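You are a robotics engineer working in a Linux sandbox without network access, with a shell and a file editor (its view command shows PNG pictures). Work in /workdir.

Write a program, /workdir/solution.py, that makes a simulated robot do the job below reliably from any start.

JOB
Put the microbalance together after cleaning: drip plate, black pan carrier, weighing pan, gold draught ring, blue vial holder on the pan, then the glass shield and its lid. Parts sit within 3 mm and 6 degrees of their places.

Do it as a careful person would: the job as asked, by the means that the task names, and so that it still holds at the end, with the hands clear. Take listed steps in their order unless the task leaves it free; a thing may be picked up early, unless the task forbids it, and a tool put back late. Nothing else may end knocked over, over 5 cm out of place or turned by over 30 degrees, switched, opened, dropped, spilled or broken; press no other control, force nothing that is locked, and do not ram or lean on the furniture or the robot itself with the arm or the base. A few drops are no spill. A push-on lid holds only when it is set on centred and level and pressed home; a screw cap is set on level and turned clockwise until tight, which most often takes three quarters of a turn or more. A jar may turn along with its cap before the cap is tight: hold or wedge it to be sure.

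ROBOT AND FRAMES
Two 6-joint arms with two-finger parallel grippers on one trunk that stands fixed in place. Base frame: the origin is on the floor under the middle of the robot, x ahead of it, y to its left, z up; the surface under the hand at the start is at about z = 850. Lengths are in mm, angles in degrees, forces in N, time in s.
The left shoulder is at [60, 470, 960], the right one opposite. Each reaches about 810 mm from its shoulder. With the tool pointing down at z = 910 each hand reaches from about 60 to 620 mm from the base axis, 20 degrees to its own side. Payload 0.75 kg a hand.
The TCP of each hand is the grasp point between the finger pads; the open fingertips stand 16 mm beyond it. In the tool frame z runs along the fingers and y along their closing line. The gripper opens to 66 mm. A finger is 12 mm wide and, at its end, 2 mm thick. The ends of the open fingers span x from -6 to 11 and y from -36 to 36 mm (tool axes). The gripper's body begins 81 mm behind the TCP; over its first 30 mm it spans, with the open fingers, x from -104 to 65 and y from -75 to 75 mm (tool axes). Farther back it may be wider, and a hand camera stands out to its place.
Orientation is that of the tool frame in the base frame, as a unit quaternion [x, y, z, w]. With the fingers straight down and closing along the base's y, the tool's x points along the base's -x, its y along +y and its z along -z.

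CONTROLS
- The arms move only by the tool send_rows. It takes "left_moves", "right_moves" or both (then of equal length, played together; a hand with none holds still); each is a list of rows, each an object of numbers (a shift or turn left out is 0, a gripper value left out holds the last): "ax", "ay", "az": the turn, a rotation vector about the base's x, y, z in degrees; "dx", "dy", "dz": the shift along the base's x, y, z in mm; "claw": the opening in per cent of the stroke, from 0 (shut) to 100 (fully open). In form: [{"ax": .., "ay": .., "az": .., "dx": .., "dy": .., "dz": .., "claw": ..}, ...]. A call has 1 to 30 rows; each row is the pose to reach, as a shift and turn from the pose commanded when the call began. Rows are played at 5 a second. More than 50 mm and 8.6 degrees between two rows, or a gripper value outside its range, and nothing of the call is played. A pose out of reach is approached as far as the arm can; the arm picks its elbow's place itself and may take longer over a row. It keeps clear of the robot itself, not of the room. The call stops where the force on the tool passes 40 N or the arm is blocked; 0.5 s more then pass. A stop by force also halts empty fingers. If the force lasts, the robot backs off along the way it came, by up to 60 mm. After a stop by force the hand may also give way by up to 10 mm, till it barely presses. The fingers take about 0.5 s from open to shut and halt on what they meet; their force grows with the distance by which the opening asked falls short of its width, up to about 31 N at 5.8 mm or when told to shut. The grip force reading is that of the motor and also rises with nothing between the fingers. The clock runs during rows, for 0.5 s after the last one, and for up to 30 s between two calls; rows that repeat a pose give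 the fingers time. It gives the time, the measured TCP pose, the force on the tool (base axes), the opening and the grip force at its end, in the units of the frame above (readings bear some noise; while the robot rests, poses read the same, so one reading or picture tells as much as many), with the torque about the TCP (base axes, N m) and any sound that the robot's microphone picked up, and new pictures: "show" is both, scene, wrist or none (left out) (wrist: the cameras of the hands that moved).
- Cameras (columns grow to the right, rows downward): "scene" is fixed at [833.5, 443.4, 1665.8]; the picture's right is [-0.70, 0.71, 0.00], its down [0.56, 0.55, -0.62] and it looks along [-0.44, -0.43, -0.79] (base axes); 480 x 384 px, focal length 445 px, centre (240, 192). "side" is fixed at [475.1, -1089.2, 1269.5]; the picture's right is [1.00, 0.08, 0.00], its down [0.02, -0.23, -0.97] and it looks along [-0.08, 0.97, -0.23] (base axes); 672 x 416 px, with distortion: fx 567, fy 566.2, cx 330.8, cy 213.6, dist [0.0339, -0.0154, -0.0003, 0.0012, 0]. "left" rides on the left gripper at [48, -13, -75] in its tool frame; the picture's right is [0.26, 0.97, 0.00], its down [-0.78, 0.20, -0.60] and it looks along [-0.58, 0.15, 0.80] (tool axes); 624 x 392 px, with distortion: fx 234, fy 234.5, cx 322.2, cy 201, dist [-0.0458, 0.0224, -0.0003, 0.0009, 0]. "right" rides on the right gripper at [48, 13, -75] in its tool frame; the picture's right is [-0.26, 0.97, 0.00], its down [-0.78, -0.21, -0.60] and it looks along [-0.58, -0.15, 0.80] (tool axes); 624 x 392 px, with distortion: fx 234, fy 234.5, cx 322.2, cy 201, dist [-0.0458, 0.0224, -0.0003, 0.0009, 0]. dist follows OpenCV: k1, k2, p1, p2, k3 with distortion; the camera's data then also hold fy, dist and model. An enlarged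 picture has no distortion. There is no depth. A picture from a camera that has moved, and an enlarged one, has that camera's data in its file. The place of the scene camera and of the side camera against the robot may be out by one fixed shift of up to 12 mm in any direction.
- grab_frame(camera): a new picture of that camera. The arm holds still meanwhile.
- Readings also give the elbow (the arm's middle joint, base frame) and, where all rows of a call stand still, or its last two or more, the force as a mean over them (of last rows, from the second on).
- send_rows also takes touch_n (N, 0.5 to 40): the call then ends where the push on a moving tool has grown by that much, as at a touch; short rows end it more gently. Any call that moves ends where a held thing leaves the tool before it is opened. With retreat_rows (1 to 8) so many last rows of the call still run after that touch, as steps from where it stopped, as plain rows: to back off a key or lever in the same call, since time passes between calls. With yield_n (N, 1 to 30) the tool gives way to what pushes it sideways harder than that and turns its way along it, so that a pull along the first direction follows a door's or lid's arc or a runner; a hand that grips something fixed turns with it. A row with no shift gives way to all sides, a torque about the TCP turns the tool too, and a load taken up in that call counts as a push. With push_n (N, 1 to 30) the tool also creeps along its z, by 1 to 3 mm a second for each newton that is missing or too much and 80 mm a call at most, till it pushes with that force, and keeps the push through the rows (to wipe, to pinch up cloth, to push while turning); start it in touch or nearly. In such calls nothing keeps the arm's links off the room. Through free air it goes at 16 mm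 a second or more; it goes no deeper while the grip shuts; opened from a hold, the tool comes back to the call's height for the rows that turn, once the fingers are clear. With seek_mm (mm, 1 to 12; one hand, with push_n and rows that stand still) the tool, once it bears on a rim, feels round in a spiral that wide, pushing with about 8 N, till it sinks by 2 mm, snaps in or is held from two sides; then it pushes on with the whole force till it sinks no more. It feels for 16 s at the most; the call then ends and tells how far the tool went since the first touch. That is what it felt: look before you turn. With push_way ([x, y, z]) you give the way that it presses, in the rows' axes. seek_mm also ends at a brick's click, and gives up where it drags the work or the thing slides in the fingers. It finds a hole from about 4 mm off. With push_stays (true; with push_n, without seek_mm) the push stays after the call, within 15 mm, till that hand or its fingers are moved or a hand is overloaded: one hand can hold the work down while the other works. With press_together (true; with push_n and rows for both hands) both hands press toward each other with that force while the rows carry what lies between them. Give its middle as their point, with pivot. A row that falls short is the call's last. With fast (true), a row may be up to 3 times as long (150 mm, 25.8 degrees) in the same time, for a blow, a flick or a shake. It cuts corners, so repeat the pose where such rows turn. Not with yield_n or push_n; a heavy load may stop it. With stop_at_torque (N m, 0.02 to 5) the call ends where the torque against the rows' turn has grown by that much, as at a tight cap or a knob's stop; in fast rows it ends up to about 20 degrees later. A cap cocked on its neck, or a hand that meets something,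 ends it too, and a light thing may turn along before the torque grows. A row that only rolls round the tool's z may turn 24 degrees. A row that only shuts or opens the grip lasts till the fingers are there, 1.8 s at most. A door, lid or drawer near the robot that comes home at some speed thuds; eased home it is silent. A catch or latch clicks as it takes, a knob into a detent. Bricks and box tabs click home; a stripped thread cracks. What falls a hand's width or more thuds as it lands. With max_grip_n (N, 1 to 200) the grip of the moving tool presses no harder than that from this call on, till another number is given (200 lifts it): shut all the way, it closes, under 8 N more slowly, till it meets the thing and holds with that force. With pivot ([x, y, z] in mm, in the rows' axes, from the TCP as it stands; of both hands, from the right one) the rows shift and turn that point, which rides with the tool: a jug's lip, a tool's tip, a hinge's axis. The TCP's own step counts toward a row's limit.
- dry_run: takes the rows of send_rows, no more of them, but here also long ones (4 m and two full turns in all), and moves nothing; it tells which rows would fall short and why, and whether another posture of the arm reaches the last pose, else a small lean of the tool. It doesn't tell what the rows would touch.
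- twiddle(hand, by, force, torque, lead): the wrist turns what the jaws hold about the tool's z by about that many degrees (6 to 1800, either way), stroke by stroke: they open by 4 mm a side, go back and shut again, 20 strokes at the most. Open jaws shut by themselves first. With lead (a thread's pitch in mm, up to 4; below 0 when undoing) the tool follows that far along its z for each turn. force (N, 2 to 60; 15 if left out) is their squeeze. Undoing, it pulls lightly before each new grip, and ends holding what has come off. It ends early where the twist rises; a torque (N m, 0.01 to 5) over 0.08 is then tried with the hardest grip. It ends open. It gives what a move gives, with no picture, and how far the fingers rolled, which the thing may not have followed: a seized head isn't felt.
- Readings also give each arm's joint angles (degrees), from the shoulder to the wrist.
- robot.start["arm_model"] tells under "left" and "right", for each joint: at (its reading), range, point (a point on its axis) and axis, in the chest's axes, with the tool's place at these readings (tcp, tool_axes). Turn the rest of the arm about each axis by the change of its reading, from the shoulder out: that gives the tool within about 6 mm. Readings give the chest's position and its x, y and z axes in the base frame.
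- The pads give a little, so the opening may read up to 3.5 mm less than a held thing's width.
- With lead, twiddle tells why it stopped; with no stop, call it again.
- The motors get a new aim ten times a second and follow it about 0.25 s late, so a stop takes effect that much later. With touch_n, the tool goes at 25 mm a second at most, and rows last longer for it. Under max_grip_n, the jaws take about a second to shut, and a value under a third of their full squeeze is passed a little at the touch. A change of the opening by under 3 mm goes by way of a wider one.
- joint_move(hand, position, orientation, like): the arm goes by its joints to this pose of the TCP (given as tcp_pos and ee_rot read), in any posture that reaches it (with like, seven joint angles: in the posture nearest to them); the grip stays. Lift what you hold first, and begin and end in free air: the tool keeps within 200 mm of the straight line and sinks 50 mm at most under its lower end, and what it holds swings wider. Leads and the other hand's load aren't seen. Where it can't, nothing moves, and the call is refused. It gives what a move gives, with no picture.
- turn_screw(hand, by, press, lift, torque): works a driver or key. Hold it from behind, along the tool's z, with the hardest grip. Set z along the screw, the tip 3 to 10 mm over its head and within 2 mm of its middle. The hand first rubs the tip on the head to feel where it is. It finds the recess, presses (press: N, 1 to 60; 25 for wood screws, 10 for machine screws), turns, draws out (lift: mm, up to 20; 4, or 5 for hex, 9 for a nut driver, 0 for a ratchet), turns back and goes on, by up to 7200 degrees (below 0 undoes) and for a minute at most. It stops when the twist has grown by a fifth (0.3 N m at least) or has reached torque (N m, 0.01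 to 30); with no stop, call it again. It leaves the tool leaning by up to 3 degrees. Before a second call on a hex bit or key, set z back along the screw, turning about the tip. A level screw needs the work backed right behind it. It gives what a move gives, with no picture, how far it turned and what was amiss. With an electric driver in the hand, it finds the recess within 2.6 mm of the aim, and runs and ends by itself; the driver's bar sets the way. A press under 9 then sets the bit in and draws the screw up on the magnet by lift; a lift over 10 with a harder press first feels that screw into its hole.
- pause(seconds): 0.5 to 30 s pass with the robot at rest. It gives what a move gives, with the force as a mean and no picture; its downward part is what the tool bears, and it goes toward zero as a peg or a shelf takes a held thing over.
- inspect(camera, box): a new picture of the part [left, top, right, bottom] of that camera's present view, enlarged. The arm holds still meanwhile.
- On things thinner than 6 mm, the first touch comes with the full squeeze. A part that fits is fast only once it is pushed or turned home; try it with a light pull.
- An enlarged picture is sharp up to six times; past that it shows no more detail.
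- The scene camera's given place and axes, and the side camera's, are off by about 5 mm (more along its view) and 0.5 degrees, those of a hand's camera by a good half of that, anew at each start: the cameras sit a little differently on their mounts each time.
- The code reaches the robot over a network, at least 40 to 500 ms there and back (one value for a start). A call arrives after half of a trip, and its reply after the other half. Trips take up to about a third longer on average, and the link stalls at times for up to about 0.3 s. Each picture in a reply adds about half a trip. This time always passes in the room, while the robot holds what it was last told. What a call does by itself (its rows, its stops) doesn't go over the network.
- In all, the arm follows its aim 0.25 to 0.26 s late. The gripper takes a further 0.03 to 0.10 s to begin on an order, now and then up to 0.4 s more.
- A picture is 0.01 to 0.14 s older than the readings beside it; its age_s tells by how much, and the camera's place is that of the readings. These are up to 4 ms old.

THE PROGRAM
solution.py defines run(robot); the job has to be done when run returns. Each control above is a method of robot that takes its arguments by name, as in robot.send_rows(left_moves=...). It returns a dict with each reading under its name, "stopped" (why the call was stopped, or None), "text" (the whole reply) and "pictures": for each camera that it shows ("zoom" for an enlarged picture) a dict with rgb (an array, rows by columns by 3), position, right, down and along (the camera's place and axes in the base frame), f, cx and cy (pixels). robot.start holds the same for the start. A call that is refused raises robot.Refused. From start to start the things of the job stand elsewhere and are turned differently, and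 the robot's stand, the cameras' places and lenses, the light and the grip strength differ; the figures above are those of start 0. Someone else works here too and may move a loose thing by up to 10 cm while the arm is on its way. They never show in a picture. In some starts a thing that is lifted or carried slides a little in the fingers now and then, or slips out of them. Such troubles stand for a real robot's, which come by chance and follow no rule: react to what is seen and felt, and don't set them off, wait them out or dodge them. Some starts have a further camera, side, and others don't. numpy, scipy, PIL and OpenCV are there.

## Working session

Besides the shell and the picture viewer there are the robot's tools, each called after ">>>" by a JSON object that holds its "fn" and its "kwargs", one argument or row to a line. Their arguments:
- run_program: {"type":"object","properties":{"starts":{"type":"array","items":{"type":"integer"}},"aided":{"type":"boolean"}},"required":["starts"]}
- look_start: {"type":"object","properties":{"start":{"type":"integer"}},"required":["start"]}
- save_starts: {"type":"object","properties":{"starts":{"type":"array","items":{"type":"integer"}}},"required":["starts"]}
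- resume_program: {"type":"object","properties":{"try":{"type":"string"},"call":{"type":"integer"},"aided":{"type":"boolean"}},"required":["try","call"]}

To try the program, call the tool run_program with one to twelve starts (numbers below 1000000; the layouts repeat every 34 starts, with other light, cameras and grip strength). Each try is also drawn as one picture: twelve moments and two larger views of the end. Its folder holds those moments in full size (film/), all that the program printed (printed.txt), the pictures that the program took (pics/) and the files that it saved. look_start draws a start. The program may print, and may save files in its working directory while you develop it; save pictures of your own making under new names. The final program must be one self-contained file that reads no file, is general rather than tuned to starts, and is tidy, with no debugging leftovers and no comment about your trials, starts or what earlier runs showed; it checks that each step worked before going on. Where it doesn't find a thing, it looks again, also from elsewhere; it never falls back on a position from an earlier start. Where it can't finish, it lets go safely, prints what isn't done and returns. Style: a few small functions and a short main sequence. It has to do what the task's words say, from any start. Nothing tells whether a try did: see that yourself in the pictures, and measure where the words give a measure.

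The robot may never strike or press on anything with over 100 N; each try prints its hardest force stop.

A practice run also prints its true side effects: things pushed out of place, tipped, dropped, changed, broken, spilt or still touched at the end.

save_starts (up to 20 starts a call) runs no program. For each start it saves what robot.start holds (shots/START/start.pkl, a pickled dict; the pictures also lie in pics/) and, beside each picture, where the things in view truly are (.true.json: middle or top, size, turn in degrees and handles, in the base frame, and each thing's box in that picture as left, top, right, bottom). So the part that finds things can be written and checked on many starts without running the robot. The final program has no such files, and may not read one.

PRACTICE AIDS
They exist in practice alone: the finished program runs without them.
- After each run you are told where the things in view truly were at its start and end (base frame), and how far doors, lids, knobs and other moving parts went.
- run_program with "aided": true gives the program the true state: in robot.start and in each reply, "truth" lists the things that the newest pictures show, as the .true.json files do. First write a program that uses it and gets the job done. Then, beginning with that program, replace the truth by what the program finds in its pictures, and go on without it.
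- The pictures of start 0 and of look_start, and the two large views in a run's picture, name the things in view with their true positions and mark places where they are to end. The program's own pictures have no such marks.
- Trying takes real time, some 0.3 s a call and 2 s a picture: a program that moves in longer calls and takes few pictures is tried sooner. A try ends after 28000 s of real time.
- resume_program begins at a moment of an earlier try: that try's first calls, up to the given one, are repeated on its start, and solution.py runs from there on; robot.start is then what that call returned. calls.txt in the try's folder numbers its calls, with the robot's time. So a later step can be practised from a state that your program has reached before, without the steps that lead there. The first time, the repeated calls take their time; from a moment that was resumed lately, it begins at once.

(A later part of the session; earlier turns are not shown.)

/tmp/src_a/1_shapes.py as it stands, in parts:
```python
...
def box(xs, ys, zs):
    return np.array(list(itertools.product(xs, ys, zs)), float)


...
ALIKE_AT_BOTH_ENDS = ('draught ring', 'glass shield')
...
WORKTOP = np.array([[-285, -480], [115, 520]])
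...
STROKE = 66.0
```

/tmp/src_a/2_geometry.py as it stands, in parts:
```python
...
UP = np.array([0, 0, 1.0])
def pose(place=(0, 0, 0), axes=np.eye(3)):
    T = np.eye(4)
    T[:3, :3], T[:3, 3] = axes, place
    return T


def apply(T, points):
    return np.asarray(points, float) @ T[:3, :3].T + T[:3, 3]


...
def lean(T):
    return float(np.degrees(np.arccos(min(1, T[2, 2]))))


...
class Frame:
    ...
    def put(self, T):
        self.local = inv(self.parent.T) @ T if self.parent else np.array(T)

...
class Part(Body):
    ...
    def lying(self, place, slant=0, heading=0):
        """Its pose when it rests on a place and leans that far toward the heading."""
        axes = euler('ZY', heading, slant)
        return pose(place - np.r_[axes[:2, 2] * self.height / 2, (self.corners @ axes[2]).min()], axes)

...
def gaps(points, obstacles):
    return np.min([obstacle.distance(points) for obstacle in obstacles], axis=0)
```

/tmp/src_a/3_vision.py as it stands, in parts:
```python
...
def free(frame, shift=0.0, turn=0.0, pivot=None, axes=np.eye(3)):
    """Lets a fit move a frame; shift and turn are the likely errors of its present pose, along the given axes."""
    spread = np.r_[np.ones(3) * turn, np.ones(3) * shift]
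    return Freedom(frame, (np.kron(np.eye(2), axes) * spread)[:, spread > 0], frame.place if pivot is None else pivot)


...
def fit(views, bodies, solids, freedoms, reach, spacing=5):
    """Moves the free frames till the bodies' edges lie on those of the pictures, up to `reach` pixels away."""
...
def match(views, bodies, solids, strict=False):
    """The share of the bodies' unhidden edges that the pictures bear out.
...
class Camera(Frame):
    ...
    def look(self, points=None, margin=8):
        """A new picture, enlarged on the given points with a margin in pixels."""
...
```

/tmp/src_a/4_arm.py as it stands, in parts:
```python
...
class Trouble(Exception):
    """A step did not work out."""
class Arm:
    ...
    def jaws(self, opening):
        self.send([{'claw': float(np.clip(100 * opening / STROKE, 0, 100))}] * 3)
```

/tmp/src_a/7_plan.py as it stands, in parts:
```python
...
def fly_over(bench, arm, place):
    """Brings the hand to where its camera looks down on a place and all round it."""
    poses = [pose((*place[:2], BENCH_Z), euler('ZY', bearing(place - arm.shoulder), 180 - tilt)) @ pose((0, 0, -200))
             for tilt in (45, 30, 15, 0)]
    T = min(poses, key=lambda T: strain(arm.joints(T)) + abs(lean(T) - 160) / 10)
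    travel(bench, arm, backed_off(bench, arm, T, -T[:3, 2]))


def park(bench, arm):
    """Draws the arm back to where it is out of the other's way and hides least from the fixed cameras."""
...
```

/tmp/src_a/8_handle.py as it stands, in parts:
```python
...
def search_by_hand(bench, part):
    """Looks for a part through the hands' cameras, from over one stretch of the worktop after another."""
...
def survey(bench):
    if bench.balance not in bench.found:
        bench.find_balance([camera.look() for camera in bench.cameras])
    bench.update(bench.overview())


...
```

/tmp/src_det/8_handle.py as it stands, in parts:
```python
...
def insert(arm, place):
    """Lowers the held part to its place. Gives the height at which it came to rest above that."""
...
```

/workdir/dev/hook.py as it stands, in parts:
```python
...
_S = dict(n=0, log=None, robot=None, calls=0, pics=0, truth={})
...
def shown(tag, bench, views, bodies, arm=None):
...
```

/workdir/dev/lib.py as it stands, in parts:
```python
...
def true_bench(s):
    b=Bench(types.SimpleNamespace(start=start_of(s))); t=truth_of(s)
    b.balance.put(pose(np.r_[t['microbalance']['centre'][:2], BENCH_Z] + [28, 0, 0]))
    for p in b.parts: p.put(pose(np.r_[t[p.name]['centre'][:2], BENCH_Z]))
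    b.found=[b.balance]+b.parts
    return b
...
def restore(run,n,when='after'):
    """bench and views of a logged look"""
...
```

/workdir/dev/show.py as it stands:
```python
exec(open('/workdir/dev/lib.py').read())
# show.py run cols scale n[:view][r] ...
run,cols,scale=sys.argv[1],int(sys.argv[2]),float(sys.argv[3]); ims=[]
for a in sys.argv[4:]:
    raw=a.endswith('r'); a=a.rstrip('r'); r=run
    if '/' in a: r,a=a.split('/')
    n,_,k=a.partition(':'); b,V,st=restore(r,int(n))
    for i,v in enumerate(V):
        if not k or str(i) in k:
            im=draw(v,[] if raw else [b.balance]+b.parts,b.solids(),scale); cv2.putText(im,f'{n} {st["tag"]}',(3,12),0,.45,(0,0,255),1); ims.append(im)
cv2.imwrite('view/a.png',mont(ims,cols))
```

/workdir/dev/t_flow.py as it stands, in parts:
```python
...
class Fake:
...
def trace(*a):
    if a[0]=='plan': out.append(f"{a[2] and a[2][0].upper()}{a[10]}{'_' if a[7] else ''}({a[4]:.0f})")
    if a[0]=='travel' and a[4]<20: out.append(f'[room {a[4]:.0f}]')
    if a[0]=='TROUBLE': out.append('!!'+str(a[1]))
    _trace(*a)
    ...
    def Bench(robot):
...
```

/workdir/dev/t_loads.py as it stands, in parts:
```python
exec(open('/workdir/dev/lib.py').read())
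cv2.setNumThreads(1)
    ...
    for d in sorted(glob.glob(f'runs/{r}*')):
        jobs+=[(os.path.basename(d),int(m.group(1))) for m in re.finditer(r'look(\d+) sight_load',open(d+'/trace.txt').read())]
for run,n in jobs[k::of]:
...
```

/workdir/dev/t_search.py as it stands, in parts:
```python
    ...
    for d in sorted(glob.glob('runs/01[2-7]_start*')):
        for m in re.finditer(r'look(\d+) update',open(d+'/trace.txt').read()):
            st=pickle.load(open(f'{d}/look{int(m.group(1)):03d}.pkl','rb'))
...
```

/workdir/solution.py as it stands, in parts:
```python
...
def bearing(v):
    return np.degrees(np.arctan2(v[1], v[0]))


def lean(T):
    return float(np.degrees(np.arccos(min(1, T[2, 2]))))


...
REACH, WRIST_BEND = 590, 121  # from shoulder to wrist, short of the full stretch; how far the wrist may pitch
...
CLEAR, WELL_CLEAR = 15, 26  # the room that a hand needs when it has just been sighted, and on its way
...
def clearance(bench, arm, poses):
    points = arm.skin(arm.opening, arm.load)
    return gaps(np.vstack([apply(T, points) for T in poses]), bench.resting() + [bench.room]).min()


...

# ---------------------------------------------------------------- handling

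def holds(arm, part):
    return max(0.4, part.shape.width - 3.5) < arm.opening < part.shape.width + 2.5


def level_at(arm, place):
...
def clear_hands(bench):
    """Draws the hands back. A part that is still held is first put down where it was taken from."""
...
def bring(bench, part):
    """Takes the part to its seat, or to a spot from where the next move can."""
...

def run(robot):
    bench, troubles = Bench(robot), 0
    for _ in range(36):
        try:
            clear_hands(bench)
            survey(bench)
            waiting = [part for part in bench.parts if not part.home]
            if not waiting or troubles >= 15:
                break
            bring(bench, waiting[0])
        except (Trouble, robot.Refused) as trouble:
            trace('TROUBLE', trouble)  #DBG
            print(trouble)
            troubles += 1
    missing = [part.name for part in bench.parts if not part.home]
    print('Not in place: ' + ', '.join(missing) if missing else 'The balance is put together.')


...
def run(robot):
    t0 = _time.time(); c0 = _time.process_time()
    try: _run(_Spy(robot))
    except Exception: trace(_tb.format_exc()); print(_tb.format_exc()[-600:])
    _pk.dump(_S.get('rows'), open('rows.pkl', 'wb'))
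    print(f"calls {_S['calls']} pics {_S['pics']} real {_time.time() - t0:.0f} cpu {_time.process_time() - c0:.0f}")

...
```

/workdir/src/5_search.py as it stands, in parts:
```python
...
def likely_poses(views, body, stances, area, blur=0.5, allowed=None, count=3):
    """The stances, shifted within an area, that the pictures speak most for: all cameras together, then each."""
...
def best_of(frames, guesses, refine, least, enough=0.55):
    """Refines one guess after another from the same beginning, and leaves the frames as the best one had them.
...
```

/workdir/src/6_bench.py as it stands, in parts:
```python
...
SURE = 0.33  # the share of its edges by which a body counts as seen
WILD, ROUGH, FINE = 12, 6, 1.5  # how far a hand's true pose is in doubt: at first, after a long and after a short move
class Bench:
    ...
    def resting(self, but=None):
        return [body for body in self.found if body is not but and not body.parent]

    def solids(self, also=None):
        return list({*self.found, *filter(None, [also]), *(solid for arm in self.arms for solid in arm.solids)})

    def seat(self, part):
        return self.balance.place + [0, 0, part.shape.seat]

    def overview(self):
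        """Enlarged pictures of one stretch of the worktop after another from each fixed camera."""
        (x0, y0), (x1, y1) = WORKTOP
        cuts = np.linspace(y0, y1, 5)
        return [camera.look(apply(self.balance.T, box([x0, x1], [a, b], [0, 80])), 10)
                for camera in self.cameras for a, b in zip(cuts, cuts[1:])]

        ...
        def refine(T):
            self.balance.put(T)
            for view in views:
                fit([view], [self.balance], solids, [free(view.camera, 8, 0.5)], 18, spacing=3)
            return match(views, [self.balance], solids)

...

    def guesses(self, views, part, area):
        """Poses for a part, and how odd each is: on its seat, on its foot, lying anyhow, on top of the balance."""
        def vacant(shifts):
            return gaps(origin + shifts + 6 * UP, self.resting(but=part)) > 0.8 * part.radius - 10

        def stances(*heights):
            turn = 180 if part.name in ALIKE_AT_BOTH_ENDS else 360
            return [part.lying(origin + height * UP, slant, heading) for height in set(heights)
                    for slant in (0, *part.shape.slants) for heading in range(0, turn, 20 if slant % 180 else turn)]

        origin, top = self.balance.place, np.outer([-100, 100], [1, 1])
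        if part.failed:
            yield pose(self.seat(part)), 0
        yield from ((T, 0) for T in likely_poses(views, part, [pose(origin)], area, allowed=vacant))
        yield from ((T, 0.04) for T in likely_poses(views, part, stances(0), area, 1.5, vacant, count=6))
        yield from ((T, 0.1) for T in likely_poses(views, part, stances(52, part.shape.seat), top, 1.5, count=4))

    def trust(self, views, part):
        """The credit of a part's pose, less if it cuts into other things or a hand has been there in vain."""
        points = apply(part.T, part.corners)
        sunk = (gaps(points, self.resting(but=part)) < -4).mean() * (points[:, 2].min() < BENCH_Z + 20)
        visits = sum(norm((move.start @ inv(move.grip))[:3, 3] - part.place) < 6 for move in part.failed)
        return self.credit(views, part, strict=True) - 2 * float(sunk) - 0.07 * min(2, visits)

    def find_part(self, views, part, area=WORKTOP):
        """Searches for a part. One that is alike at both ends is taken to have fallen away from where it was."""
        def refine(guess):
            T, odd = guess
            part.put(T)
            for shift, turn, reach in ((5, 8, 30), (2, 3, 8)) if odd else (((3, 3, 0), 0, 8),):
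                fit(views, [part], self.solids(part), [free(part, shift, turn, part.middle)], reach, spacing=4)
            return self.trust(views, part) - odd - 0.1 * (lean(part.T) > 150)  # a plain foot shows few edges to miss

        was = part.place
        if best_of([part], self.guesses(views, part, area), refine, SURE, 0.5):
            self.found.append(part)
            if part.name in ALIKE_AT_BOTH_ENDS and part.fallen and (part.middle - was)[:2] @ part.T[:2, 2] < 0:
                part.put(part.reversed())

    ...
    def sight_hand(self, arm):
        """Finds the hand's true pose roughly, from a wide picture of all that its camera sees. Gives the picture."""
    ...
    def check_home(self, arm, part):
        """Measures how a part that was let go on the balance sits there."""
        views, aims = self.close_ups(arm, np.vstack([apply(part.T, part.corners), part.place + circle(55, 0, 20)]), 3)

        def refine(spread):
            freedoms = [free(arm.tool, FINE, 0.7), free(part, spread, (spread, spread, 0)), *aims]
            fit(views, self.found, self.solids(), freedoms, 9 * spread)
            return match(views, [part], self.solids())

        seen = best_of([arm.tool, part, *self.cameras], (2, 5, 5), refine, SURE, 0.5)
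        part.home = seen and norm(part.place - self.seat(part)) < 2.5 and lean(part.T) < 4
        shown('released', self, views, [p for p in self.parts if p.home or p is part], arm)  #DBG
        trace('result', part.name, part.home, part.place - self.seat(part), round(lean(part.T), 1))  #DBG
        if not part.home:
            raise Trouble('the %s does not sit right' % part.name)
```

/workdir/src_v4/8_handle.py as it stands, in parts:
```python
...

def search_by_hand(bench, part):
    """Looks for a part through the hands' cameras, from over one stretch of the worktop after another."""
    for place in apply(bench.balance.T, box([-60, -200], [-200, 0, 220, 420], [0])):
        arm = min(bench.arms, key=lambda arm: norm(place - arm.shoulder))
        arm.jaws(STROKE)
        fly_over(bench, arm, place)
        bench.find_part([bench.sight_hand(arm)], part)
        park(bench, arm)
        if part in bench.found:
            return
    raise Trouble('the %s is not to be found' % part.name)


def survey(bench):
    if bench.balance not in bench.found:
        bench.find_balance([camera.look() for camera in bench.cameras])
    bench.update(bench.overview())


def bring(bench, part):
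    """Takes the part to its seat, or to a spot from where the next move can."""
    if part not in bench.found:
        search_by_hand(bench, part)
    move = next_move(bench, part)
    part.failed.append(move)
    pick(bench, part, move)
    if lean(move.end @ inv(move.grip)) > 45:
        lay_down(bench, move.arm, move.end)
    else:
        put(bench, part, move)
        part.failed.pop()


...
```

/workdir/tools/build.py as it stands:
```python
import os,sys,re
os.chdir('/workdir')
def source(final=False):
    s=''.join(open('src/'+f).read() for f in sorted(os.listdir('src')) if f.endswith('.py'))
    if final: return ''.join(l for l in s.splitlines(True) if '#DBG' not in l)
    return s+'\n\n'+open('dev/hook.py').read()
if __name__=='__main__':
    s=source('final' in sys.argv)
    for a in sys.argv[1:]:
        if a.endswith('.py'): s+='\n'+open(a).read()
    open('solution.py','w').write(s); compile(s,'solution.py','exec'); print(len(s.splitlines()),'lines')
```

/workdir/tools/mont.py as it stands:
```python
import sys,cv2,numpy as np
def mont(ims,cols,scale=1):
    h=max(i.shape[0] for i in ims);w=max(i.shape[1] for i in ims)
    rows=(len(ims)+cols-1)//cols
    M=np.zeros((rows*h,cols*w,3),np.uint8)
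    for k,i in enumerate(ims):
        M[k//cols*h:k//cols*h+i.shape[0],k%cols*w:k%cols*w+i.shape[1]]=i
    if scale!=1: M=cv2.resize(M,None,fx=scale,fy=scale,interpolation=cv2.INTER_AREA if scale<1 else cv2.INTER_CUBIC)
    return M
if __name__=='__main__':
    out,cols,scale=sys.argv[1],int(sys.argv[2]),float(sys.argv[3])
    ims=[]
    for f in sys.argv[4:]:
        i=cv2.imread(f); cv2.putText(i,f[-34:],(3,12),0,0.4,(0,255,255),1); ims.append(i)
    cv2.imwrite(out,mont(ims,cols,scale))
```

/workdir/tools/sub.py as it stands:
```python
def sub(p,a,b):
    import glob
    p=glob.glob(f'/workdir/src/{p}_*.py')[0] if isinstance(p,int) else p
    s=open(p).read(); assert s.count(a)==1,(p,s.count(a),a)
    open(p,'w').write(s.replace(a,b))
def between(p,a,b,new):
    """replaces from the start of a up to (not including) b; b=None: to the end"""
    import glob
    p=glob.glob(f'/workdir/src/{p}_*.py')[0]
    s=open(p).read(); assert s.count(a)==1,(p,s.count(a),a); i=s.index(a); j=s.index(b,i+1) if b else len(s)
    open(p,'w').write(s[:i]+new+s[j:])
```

```bash
cd /workdir; cat > dev/t_seat.py <<'EOF'
exec(open('/workdir/dev/lib.py').read())
cv2.setNumThreads(1)
# trust of the seat guess for the next part (false) and the last seated (true)
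import re,collections
cams=int(sys.argv[1]); S=collections.defaultdict(list)
for d in sorted(glob.glob('runs/013_start*'))+sorted(glob.glob('runs/017_start*'))*(cams==1):
    for m in list(re.finditer(r'look(\d+) update',open(d+'/trace.txt').read()))[:10]:
        b,V,st=restore(os.path.basename(d),int(m.group(1)))
        if cams==1: V=[v for v in V if v.camera.name=='scene']
        for kind,ps in (('false',[p for p in b.parts if not p.home][:1]),('true',[p for p in b.parts if p.home][-1:])):
            for p in ps:
                T=p.T; p.put(pose(b.seat(p))); fit(V,[p],b.solids(p),[free(p,(3,3,0),0,p.middle)],8,spacing=4)
                S[p.name,kind].append((b.trust(V,p),norm(p.place-b.seat(p)),norm(p.place-T[:3,3]))); p.put(T)
for k in sorted(S):
    a=np.array(S[k]); print(cams,k,len(a),'trust',np.percentile(a[:,0],[0,50,90,100]).round(2).tolist(),'off',np.percentile(a[:,1],[0,50,100]).round(1).tolist(), 'vs logged %.1f'%a[:,2].max() if k[1]=='true' else '')
EOF
export OMP_NUM_THREADS=1 OPENBLAS_NUM_THREADS=1; python dev/t_seat.py 1 > /tmp/a1.log 2>&1 & python dev/t_seat.py 2 > /tmp/a2.log 2>&1; wait; cat /tmp/a1.log /tmp/a2.log
```

```text
1 ('draught ring', 'false') 27 trust [0.06, 0.15, 0.28, 0.31] off [3.7, 6.3, 8.4] 
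1 ('draught ring', 'true') 25 trust [0.49, 0.6, 0.66, 0.71] off [0.1, 0.7, 1.7] vs logged 0.6
1 ('drip plate', 'false') 28 trust [0.07, 0.11, 0.14, 0.16] off [0.6, 7.7, 8.3] 
1 ('drip plate', 'true') 24 trust [0.54, 0.62, 0.66, 0.7] off [0.2, 0.6, 1.0] vs logged 0.9
1 ('glass shield', 'false') 20 trust [0.05, 0.14, 0.19, 0.22] off [1.4, 5.4, 6.0] 
1 ('glass shield', 'true') 21 trust [0.44, 0.52, 0.66, 0.7] off [0.1, 0.6, 1.2] vs logged 0.7
1 ('pan carrier', 'false') 24 trust [0.01, 0.03, 0.07, 0.11] off [0.9, 3.0, 6.2] 
1 ('pan carrier', 'true') 31 trust [0.39, 0.56, 0.66, 0.76] off [0.0, 0.3, 0.9] vs logged 0.9
1 ('shield lid', 'false') 21 trust [0.18, 0.28, 0.31, 0.38] off [1.0, 3.2, 7.8] 
1 ('shield lid', 'true') 18 trust [0.48, 0.65, 0.69, 0.72] off [0.1, 0.6, 1.9] vs logged 2.8
1 ('vial holder', 'false') 25 trust [0.04, 0.11, 0.39, 0.5] off [0.1, 2.0, 4.0] 
1 ('vial holder', 'true') 20 trust [0.43, 0.5, 0.55, 0.62] off [0.3, 0.9, 3.2] vs logged 2.1
1 ('weighing pan', 'false') 31 trust [0.05, 0.25, 0.31, 0.4] off [0.8, 4.3, 5.6] 
1 ('weighing pan', 'true') 27 trust [0.48, 0.56, 0.64, 0.67] off [0.1, 0.6, 1.2] vs logged 0.8
2 ('draught ring', 'false') 14 trust [0.05, 0.12, 0.18, 0.25] off [5.4, 6.8, 9.4] 
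2 ('draught ring', 'true') 12 trust [0.52, 0.6, 0.63, 0.63] off [0.2, 0.6, 1.0] vs logged 0.3
2 ('drip plate', 'false') 16 trust [0.07, 0.1, 0.12, 0.13] off [1.5, 6.7, 8.6] 
2 ('drip plate', 'true') 12 trust [0.58, 0.63, 0.65, 0.67] off [0.3, 0.5, 0.8] vs logged 0.5
2 ('glass shield', 'false') 12 trust [0.08, 0.11, 0.14, 0.17] off [2.3, 6.0, 6.7] 
2 ('glass shield', 'true') 12 trust [0.49, 0.62, 0.67, 0.67] off [0.1, 0.5, 1.2] vs logged 0.2
2 ('pan carrier', 'false') 12 trust [0.02, 0.03, 0.07, 0.14] off [1.3, 2.8, 8.4] 
2 ('pan carrier', 'true') 14 trust [0.52, 0.62, 0.7, 0.7] off [0.1, 0.3, 0.4] vs logged 0.1
2 ('shield lid', 'false') 12 trust [0.15, 0.2, 0.27, 0.29] off [1.2, 2.4, 7.8] 
2 ('shield lid', 'true') 12 trust [0.6, 0.64, 0.67, 0.7] off [0.2, 0.5, 0.9] vs logged 0.4
2 ('vial holder', 'false') 12 trust [0.01, 0.07, 0.11, 0.14] off [0.7, 2.3, 6.0] 
2 ('vial holder', 'true') 12 trust [0.4, 0.46, 0.49, 0.52] off [0.1, 0.7, 1.3] vs logged 0.8
2 ('weighing pan', 'false') 14 trust [0.07, 0.2, 0.26, 0.29] off [2.2, 3.8, 6.4] 
2 ('weighing pan', 'true') 14 trust [0.51, 0.59, 0.6, 0.61] off [0.2, 0.8, 1.1] vs logged 0.8
```

```bash
cd /workdir; python - <<'EOF'
import sys; sys.path.insert(0,'/workdir/tools')
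from sub import *
between(6,"    def guesses(self, views, part, area):","    def trust(",'''    def guesses(self, views, part, area):
        """Poses for a part, how odd each is and whether it stands level: seated, on its foot, fallen, on the balance."""
        def vacant(shifts):
            return gaps(origin + shifts + 6 * UP, self.resting(but=part)) > 0.8 * part.radius - 10

        def stances(*heights):
            turn = 180 if part.name in ALIKE_AT_BOTH_ENDS else 360
            return [part.lying(origin + height * UP, slant, heading) for height in set(heights)
                    for slant in (0, *part.shape.slants) for heading in range(0, turn, 20 if slant % 180 else turn)]

        origin, top = self.balance.place, np.outer([-100, 100], [1, 1])
        yield pose(self.seat(part)), 0.07, True
        yield from ((T, 0, True) for T in likely_poses(views, part, [pose(origin)], area, allowed=vacant))
        yield from ((T, 0.04, False) for T in likely_poses(views, part, stances(0), area, 1.5, vacant, count=6))
        yield from ((T, 0.12, False) for T in likely_poses(views, part, stances(52, part.shape.seat), top, 1.5))

''')
sub(6,"            T, odd = guess\n","            T, odd, level = guess\n")
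sub(6,"in ((5, 8, 30), (2, 3, 8)) if odd else (((3, 3, 0), 0, 8),):","in [((3, 3, 0), 0, 8)] if level else [(5, 8, 30), (2, 3, 8)]:")
sub(6,"            self.found.append(part)\n            if part.name","            self.found.append(part)\n            part.home = self.seated(part)\n            if part.name")
sub(6,"    def overview(self):",'''    def seated(self, part):
        return norm(part.place - self.seat(part)) < 2.5 and lean(part.T) < 4

    def overview(self):''')
between(6,"        def refine(spread):","        shown('released'",'''        def refine(guess):
            place, spread = guess
            part.put(pose(place))
            freedoms = [free(arm.tool, FINE, 0.7), free(part, spread, (spread, spread, 0)), *aims]
            fit(views, self.found, self.solids(), freedoms, 9 * spread)
            return match(views, [part], self.solids())

        guesses = itertools.product((part.place, self.seat(part)), (2, 5, 5))
        part.home = best_of([arm.tool, part, *self.cameras], guesses, refine, SURE, 0.5) and self.seated(part)
''')
between(8,"def search_by_hand(","def survey(",'''def search_by_hand(bench, part):
    """Looks for a part through the hands' cameras, from over one stretch of the worktop after another."""
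    places = apply(bench.balance.T, box([-40, -190], [-380, -190, 0, 200, 410], [0]))
    for place in sorted(places, key=lambda place: norm(place - part.place)):
        arm = min(bench.arms, key=lambda arm: norm(place - arm.shoulder))
        arm.jaws(STROKE)
        fly_over(bench, arm, place)
        area = ((place - bench.balance.place)[:2] + [[-160], [160]]).clip(*WORKTOP)
        bench.find_part([bench.sight_hand(arm)], part, area)
        park(bench, arm)
        if part in bench.found:
            return
    raise Trouble('the %s is not to be found' % part.name)


''')
sub(8,'''    if part not in bench.found:
        search_by_hand(bench, part)
    move =''','''    if part not in bench.found:
        search_by_hand(bench, part)
    if part.home:
        return
    move =''')
EOF
cat > dev/t_hand.py <<'EOF'
exec(open('/workdir/dev/lib.py').read())
cv2.setNumThreads(1)
# hand-camera search for every part in logged sight_hand looks: t_hand.py run/n:x,y[:name] ...
import io
for a in sys.argv[1:]:
    rn,xy,*nm=a.split(':'); run,n=rn.split('/'); b,V,st=restore(run,int(n)); area=(np.array(xy.split(','),float)+[[-160],[160]]).clip(*WORKTOP)
    tb=st['truth']['microbalance']['centre']
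    for p in b.parts:
        true=st['truth'][p.name]['centre']-np.array([tb[0]+28,tb[1],850]); inside=((true[:2]>area[0])&(true[:2]<area[1])).all()
        if nm and nm[0] not in p.name or p.home and not nm: continue
        T=p.T; was=p in b.found; h=p.home
        if was: b.found.remove(p)
        _S['log']=io.StringIO(); t=time.process_time(); b.find_part(V,p,area); sc=[float(l.split()[-1]) for l in _S['log'].getvalue().splitlines()]
        f=p in b.found; e=norm(p.middle-b.balance.place-true)
        print(rn,p.name,'inside' if inside else 'outside',true.round(),('OK' if e<12 else 'WRONG') if f else 'none','%.1f'%e if f else '',p.home,'best',max(sc),'at',int(np.argmax(sc)),'of',len(sc),'%.0fs'%(time.process_time()-t),flush=True)
        p.put(T); p.home=h
        if f and not was: b.found.remove(p)
        if was and not f: b.found.append(p)
EOF
export OMP_NUM_THREADS=1 OPENBLAS_NUM_THREADS=1; python dev/t_hand.py 017_start46/29:-200,-200 017_start46/30:-200,0 017_start46/31:-200,220 017_start46/32:-200,420 017_start44/58:-60,0:holder 017_start44/62:-200,0:holder > /tmp/a1.log 2>&1 & python dev/t_hand.py 017_start46/25:-60,-200 017_start46/26:-60,0 017_start46/27:-60,220 017_start46/28:-60,420 017_start44/57:-60,-200 017_start44/59:-60,220 > /tmp/a2.log 2>&1; wait; cat /tmp/a1.log /tmp/a2.log
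```

```text
017_start46/29 weighing pan inside [-225. -186.   25.] OK 2.9 False best 0.48 at 4 of 12 2s
017_start46/29 draught ring inside [-117. -277.   23.] OK 3.2 False best 0.55 at 1 of 2 0s
017_start46/29 vial holder inside [-241. -104.   20.] none  False best 0.31 at 1 of 13 2s
017_start46/29 glass shield outside [-150.  292.   50.] none  False best 0.1 at 10 of 12 3s
017_start46/29 shield lid outside [ -4. 189.  16.] WRONG 214.1 False best 0.34 at 10 of 13 1s
017_start46/30 weighing pan outside [-225. -186.   25.] none  False best 0.25 at 11 of 13 2s
017_start46/30 draught ring outside [-117. -277.   23.] none  False best 0.16 at 11 of 12 1s
017_start46/30 vial holder inside [-241. -104.   20.] OK 3.0 False best 0.5 at 1 of 2 0s
017_start46/30 glass shield outside [-150.  292.   50.] none  False best 0.08 at 3 of 13 3s
017_start46/30 shield lid outside [ -4. 189.  16.] none  False best 0.12 at 10 of 13 1s
017_start46/31 weighing pan outside [-225. -186.   25.] none  False best 0.15 at 11 of 13 2s
017_start46/31 draught ring outside [-117. -277.   23.] none  False best 0.12 at 10 of 12 1s
017_start46/31 vial holder outside [-241. -104.   20.] none  False best 0.14 at 10 of 13 1s
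017_start46/31 glass shield inside [-150.  292.   50.] OK 1.2 False best 0.55 at 1 of 2 0s
017_start46/31 shield lid outside [ -4. 189.  16.] none  False best 0.05 at 12 of 13 1s
017_start46/32 weighing pan outside [-225. -186.   25.] none  False best 0.01 at 3 of 10 2s
017_start46/32 draught ring outside [-117. -277.   23.] none  False best 0.02 at 2 of 10 1s
017_start46/32 vial holder outside [-241. -104.   20.] none  False best 0.02 at 1 of 9 1s
017_start46/32 glass shield inside [-150.  292.   50.] none  False best 0.32 at 1 of 10 3s
017_start46/32 shield lid outside [ -4. 189.  16.] none  False best 0.02 at 2 of 10 1s
017_start44/58 vial holder inside [  0.   2. 115.] none  False best 0.16 at 0 of 13 2s
017_start44/62 vial holder outside [  0.   2. 115.] none  False best 0.18 at 11 of 13 2s
017_start46/25 weighing pan outside [-225. -186.   25.] none  False best 0.2 at 11 of 13 2s
017_start46/25 draught ring inside [-117. -277.   23.] OK 3.3 False best 0.41 at 4 of 12 1s
017_start46/25 vial holder outside [-241. -104.   20.] none  False best 0.23 at 10 of 13 2s
017_start46/25 glass shield outside [-150.  292.   50.] none  False best 0.14 at 2 of 13 3s
017_start46/25 shield lid outside [ -4. 189.  16.] none  False best 0.21 at 10 of 13 1s
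017_start46/26 weighing pan outside [-225. -186.   25.] none  False best 0.26 at 10 of 13 2s
017_start46/26 draught ring outside [-117. -277.   23.] none  False best 0.2 at 11 of 12 2s
017_start46/26 vial holder outside [-241. -104.   20.] none  False best 0.14 at 10 of 13 2s
017_start46/26 glass shield outside [-150.  292.   50.] none  False best 0.1 at 8 of 13 4s
017_start46/26 shield lid outside [ -4. 189.  16.] none  False best 0.13 at 10 of 13 1s
017_start46/27 weighing pan outside [-225. -186.   25.] none  False best 0.03 at 8 of 13 2s
017_start46/27 draught ring outside [-117. -277.   23.] none  False best 0.08 at 2 of 12 2s
017_start46/27 vial holder outside [-241. -104.   20.] none  False best 0.09 at 11 of 13 2s
017_start46/27 glass shield inside [-150.  292.   50.] OK 1.2 False best 0.65 at 1 of 2 0s
017_start46/27 shield lid inside [ -4. 189.  16.] OK 0.7 False best 0.7 at 1 of 2 0s
017_start46/28 weighing pan outside [-225. -186.   25.] none  False best 0.03 at 1 of 10 1s
017_start46/28 draught ring outside [-117. -277.   23.] none  False best 0.09 at 1 of 10 1s
017_start46/28 vial holder outside [-241. -104.   20.] none  False best 0.1 at 8 of 10 1s
017_start46/28 glass shield inside [-150.  292.   50.] none  False best 0.06 at 1 of 10 3s
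017_start46/28 shield lid outside [ -4. 189.  16.] none  False best 0.02 at 2 of 10 1s
017_start44/57 vial holder outside [  0.   2. 115.] none  False best 0.09 at 3 of 13 2s
017_start44/57 glass shield outside [-161.  254.   50.] none  False best 0.12 at 1 of 13 3s
017_start44/57 shield lid outside [  9. 148.  16.] none  False best 0.09 at 3 of 13 1s
017_start44/59 vial holder outside [  0.   2. 115.] none  False best 0.09 at 10 of 13 2s
017_start44/59 glass shield inside [-161.  254.   50.] OK 2.8 False best 0.7 at 1 of 2 0s
017_start44/59 shield lid inside [  9. 148.  16.] OK 1.6 False best 0.61 at 1 of 2 0s
```

```bash
cd /workdir; python dev/show.py 017_start44 3 1 58 58r 62 017_start46/26 017_start46/30 017_start46/31
```

```text
(no output)
```

View /workdir/view/a.png

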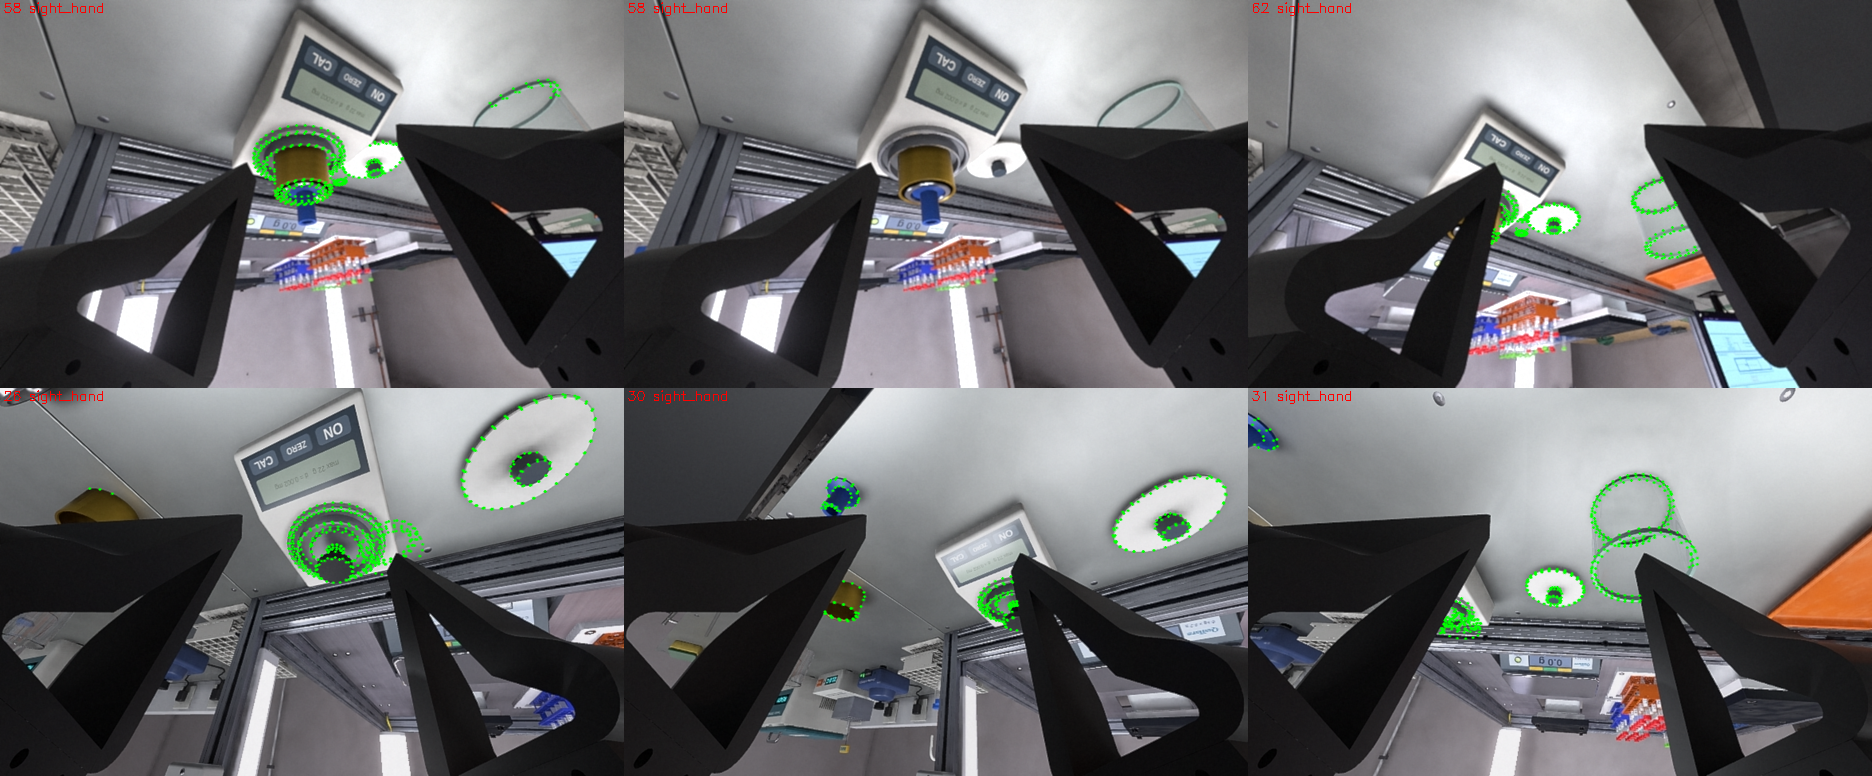

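```bash
cd /workdir; python - <<'EOF'
import sys; sys.path.insert(0,'/workdir/tools')
from sub import *
sub(6,'''        yield from ((T, 0.12, False) for T in likely_poses(views, part, stances(52, part.shape.seat), top, 1.5))
''','''        if (area[0] * area[1] < 0).all():
            yield from ((T, 0.12, False) for T in likely_poses(views, part, stances(52, part.shape.seat), top, 1.5))
''')
EOF
python tools/build.py final; awk 'length>120{print FILENAME": "FNR": "$0}' solution.py; python - <<'EOF'
import re,collections
s=open('/workdir/solution.py').read()
import ast
t=ast.parse(s)
names=collections.Counter(re.findall(r'[A-Za-z_]\w*',s))
print([n for n,c in names.items() if c==1 and any(isinstance(x,(ast.FunctionDef,ast.ClassDef)) and x.name==n or isinstance(x,ast.Name) and x.id==n and isinstance(x.ctx,ast.Store) or isinstance(x,ast.arg) and x.arg==n or isinstance(x,ast.Attribute) and x.attr==n and isinstance(x.ctx,ast.Store) for x in ast.walk(t))])
print(sorted(((x.end_lineno-x.lineno+1,x.name) for x in ast.walk(t) if isinstance(x,ast.FunctionDef)),reverse=True)[:12])
EOF
python -m pyflakes solution.py 2>&1 | head
```

```text
1173 lines
solution.py: 208:             a, b, c = dd * dt ** 2 - dr ** 2 + 1e-15, (dd * t + pd) * dt - r * dr, dd * t ** 2 + 2 * pd * t + pp - r ** 2
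solution.py: 474:         roll, pitch, spin = np.degrees([np.arctan2(R[1, 2], R[0, 2]), np.arccos(R[2, 2]), np.arctan2(R[2, 1], -R[2, 0])])
solution.py: 708:         """Poses for a part, how odd each is and whether it stands level: seated, on its foot, fallen, on the balance."""
solution.py: 874:     spare = np.array([q[2] - 20, 150 - q[2], q[4] - 15, WRIST_BEND - 2 - q[4], 100 - abs(q[3]), 160 - abs(q[5]), 78 - q[1]])
solution.py: 967:     room = [WELL_CLEAR, clearance(bench, arm, map(arm.true_pose, np.linspace([a, middle], [middle, b], 16).reshape(-1, 6)))]
[]
[(27, 'sight_load'), (26, 'pick'), (25, 'best_step'), (24, 'put'), (22, 'votes'), (21, 'hides'), (20, 'best_of'), (20, 'best_hold'), (19, 'edges'), (18, 'next_move'), (17, 'fit'), (17, 'drive')]
python3.13: No module named pyflakes
```

```bash
cd /workdir; python - <<'EOF'
import sys; sys.path.insert(0,'/workdir/tools')
from sub import *
sub(2,'''            a, b, c = dd * dt ** 2 - dr ** 2 + 1e-15, (dd * t + pd) * dt - r * dr, dd * t ** 2 + 2 * pd * t + pp - r ** 2
            root = np.sqrt((b * b - a * c).clip(0))
''','''            a, b = dd * dt ** 2 - dr ** 2 + 1e-15, (dd * t + pd) * dt - r * dr
            root = np.sqrt((b * b - a * (dd * t ** 2 + 2 * pd * t + pp - r ** 2)).clip(0))
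''')
sub(4,'''        roll, pitch, spin = np.degrees([np.arctan2(R[1, 2], R[0, 2]), np.arccos(R[2, 2]), np.arctan2(R[2, 1], -R[2, 0])])
        return np.r_[q, roll, min(pitch, WRIST_BEND), spin]
''','''        return np.r_[q, bearing(R[:, 2]), min(lean(R), WRIST_BEND), bearing(R[2] * [-1, 1, 1])]
''')
sub(6,'"""Poses for a part, how odd each is and whether it stands level: seated, on its foot, fallen, on the balance."""',
 '"""Poses for a part (seated, standing, fallen, dropped on the balance), how odd each is and if it is level."""')
sub(7,'''    spare = np.array([q[2] - 20, 150 - q[2], q[4] - 15, WRIST_BEND - 2 - q[4], 100 - abs(q[3]), 160 - abs(q[5]), 78 - q[1]])
''','''    _, shoulder, elbow, roll, pitch, spin = q
    spare = np.r_[elbow - 20, 150 - elbow, pitch - 15, WRIST_BEND - 2 - pitch,
                  100 - abs(roll), 160 - abs(spin), 78 - shoulder]
''')
sub(7,'''    room = [WELL_CLEAR, clearance(bench, arm, map(arm.true_pose, np.linspace([a, middle], [middle, b], 16).reshape(-1, 6)))]
''','''    across = [*np.linspace(a, middle, 16), *np.linspace(middle, b, 16)]
    room = [WELL_CLEAR, clearance(bench, arm, map(arm.true_pose, across))]
''')
sub(2,"np.arccos(min(1, T[2, 2]))","np.arccos(np.clip(T[2, 2], -1, 1))")
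between(8,"def run(robot):",None,'''def run(robot):
    bench, troubles = Bench(robot), 0
    for attempt in range(ATTEMPTS + 3):
        try:
            clear_hands(bench)
            survey(bench)
            waiting = [part for part in bench.parts if not part.home]
            if not waiting or troubles >= TROUBLES or attempt >= ATTEMPTS:
                break
            bring(bench, waiting[0])
        except (Trouble, robot.Refused) as trouble:
            trace('TROUBLE', trouble)  #DBG
            print(trouble)
            troubles += 1
    missing = [part.name for part in bench.parts if not part.home]
    print('Not in place: ' + ', '.join(missing) if missing else 'The balance is put together.')
''')
sub(8,'''# ---------------------------------------------------------------- handling

''','''# ---------------------------------------------------------------- handling

ATTEMPTS, TROUBLES = 36, 15  # after so many of either, the hands are only cleared


''')
EOF
python tools/build.py final; awk 'length>120{print FILENAME": "FNR": "$0}' solution.py; export OMP_NUM_THREADS=1 OPENBLAS_NUM_THREADS=1; python dev/t_flow.py 0 15 2>&1 | tail -5; python tools/build.py
```

```text
1178 lines
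 0 R20(17) L30(1) L30(2) L30(2) L55(14) L35(3) L40(5) L40(5) | rows 1387 calls 179 22s travel 0.7s
15 R40(5) L50(10) R45(8) R45(7) R45(7) L55(14) L55(13) | rows 1472 calls 168 18s travel 0.7s
1265 lines
```

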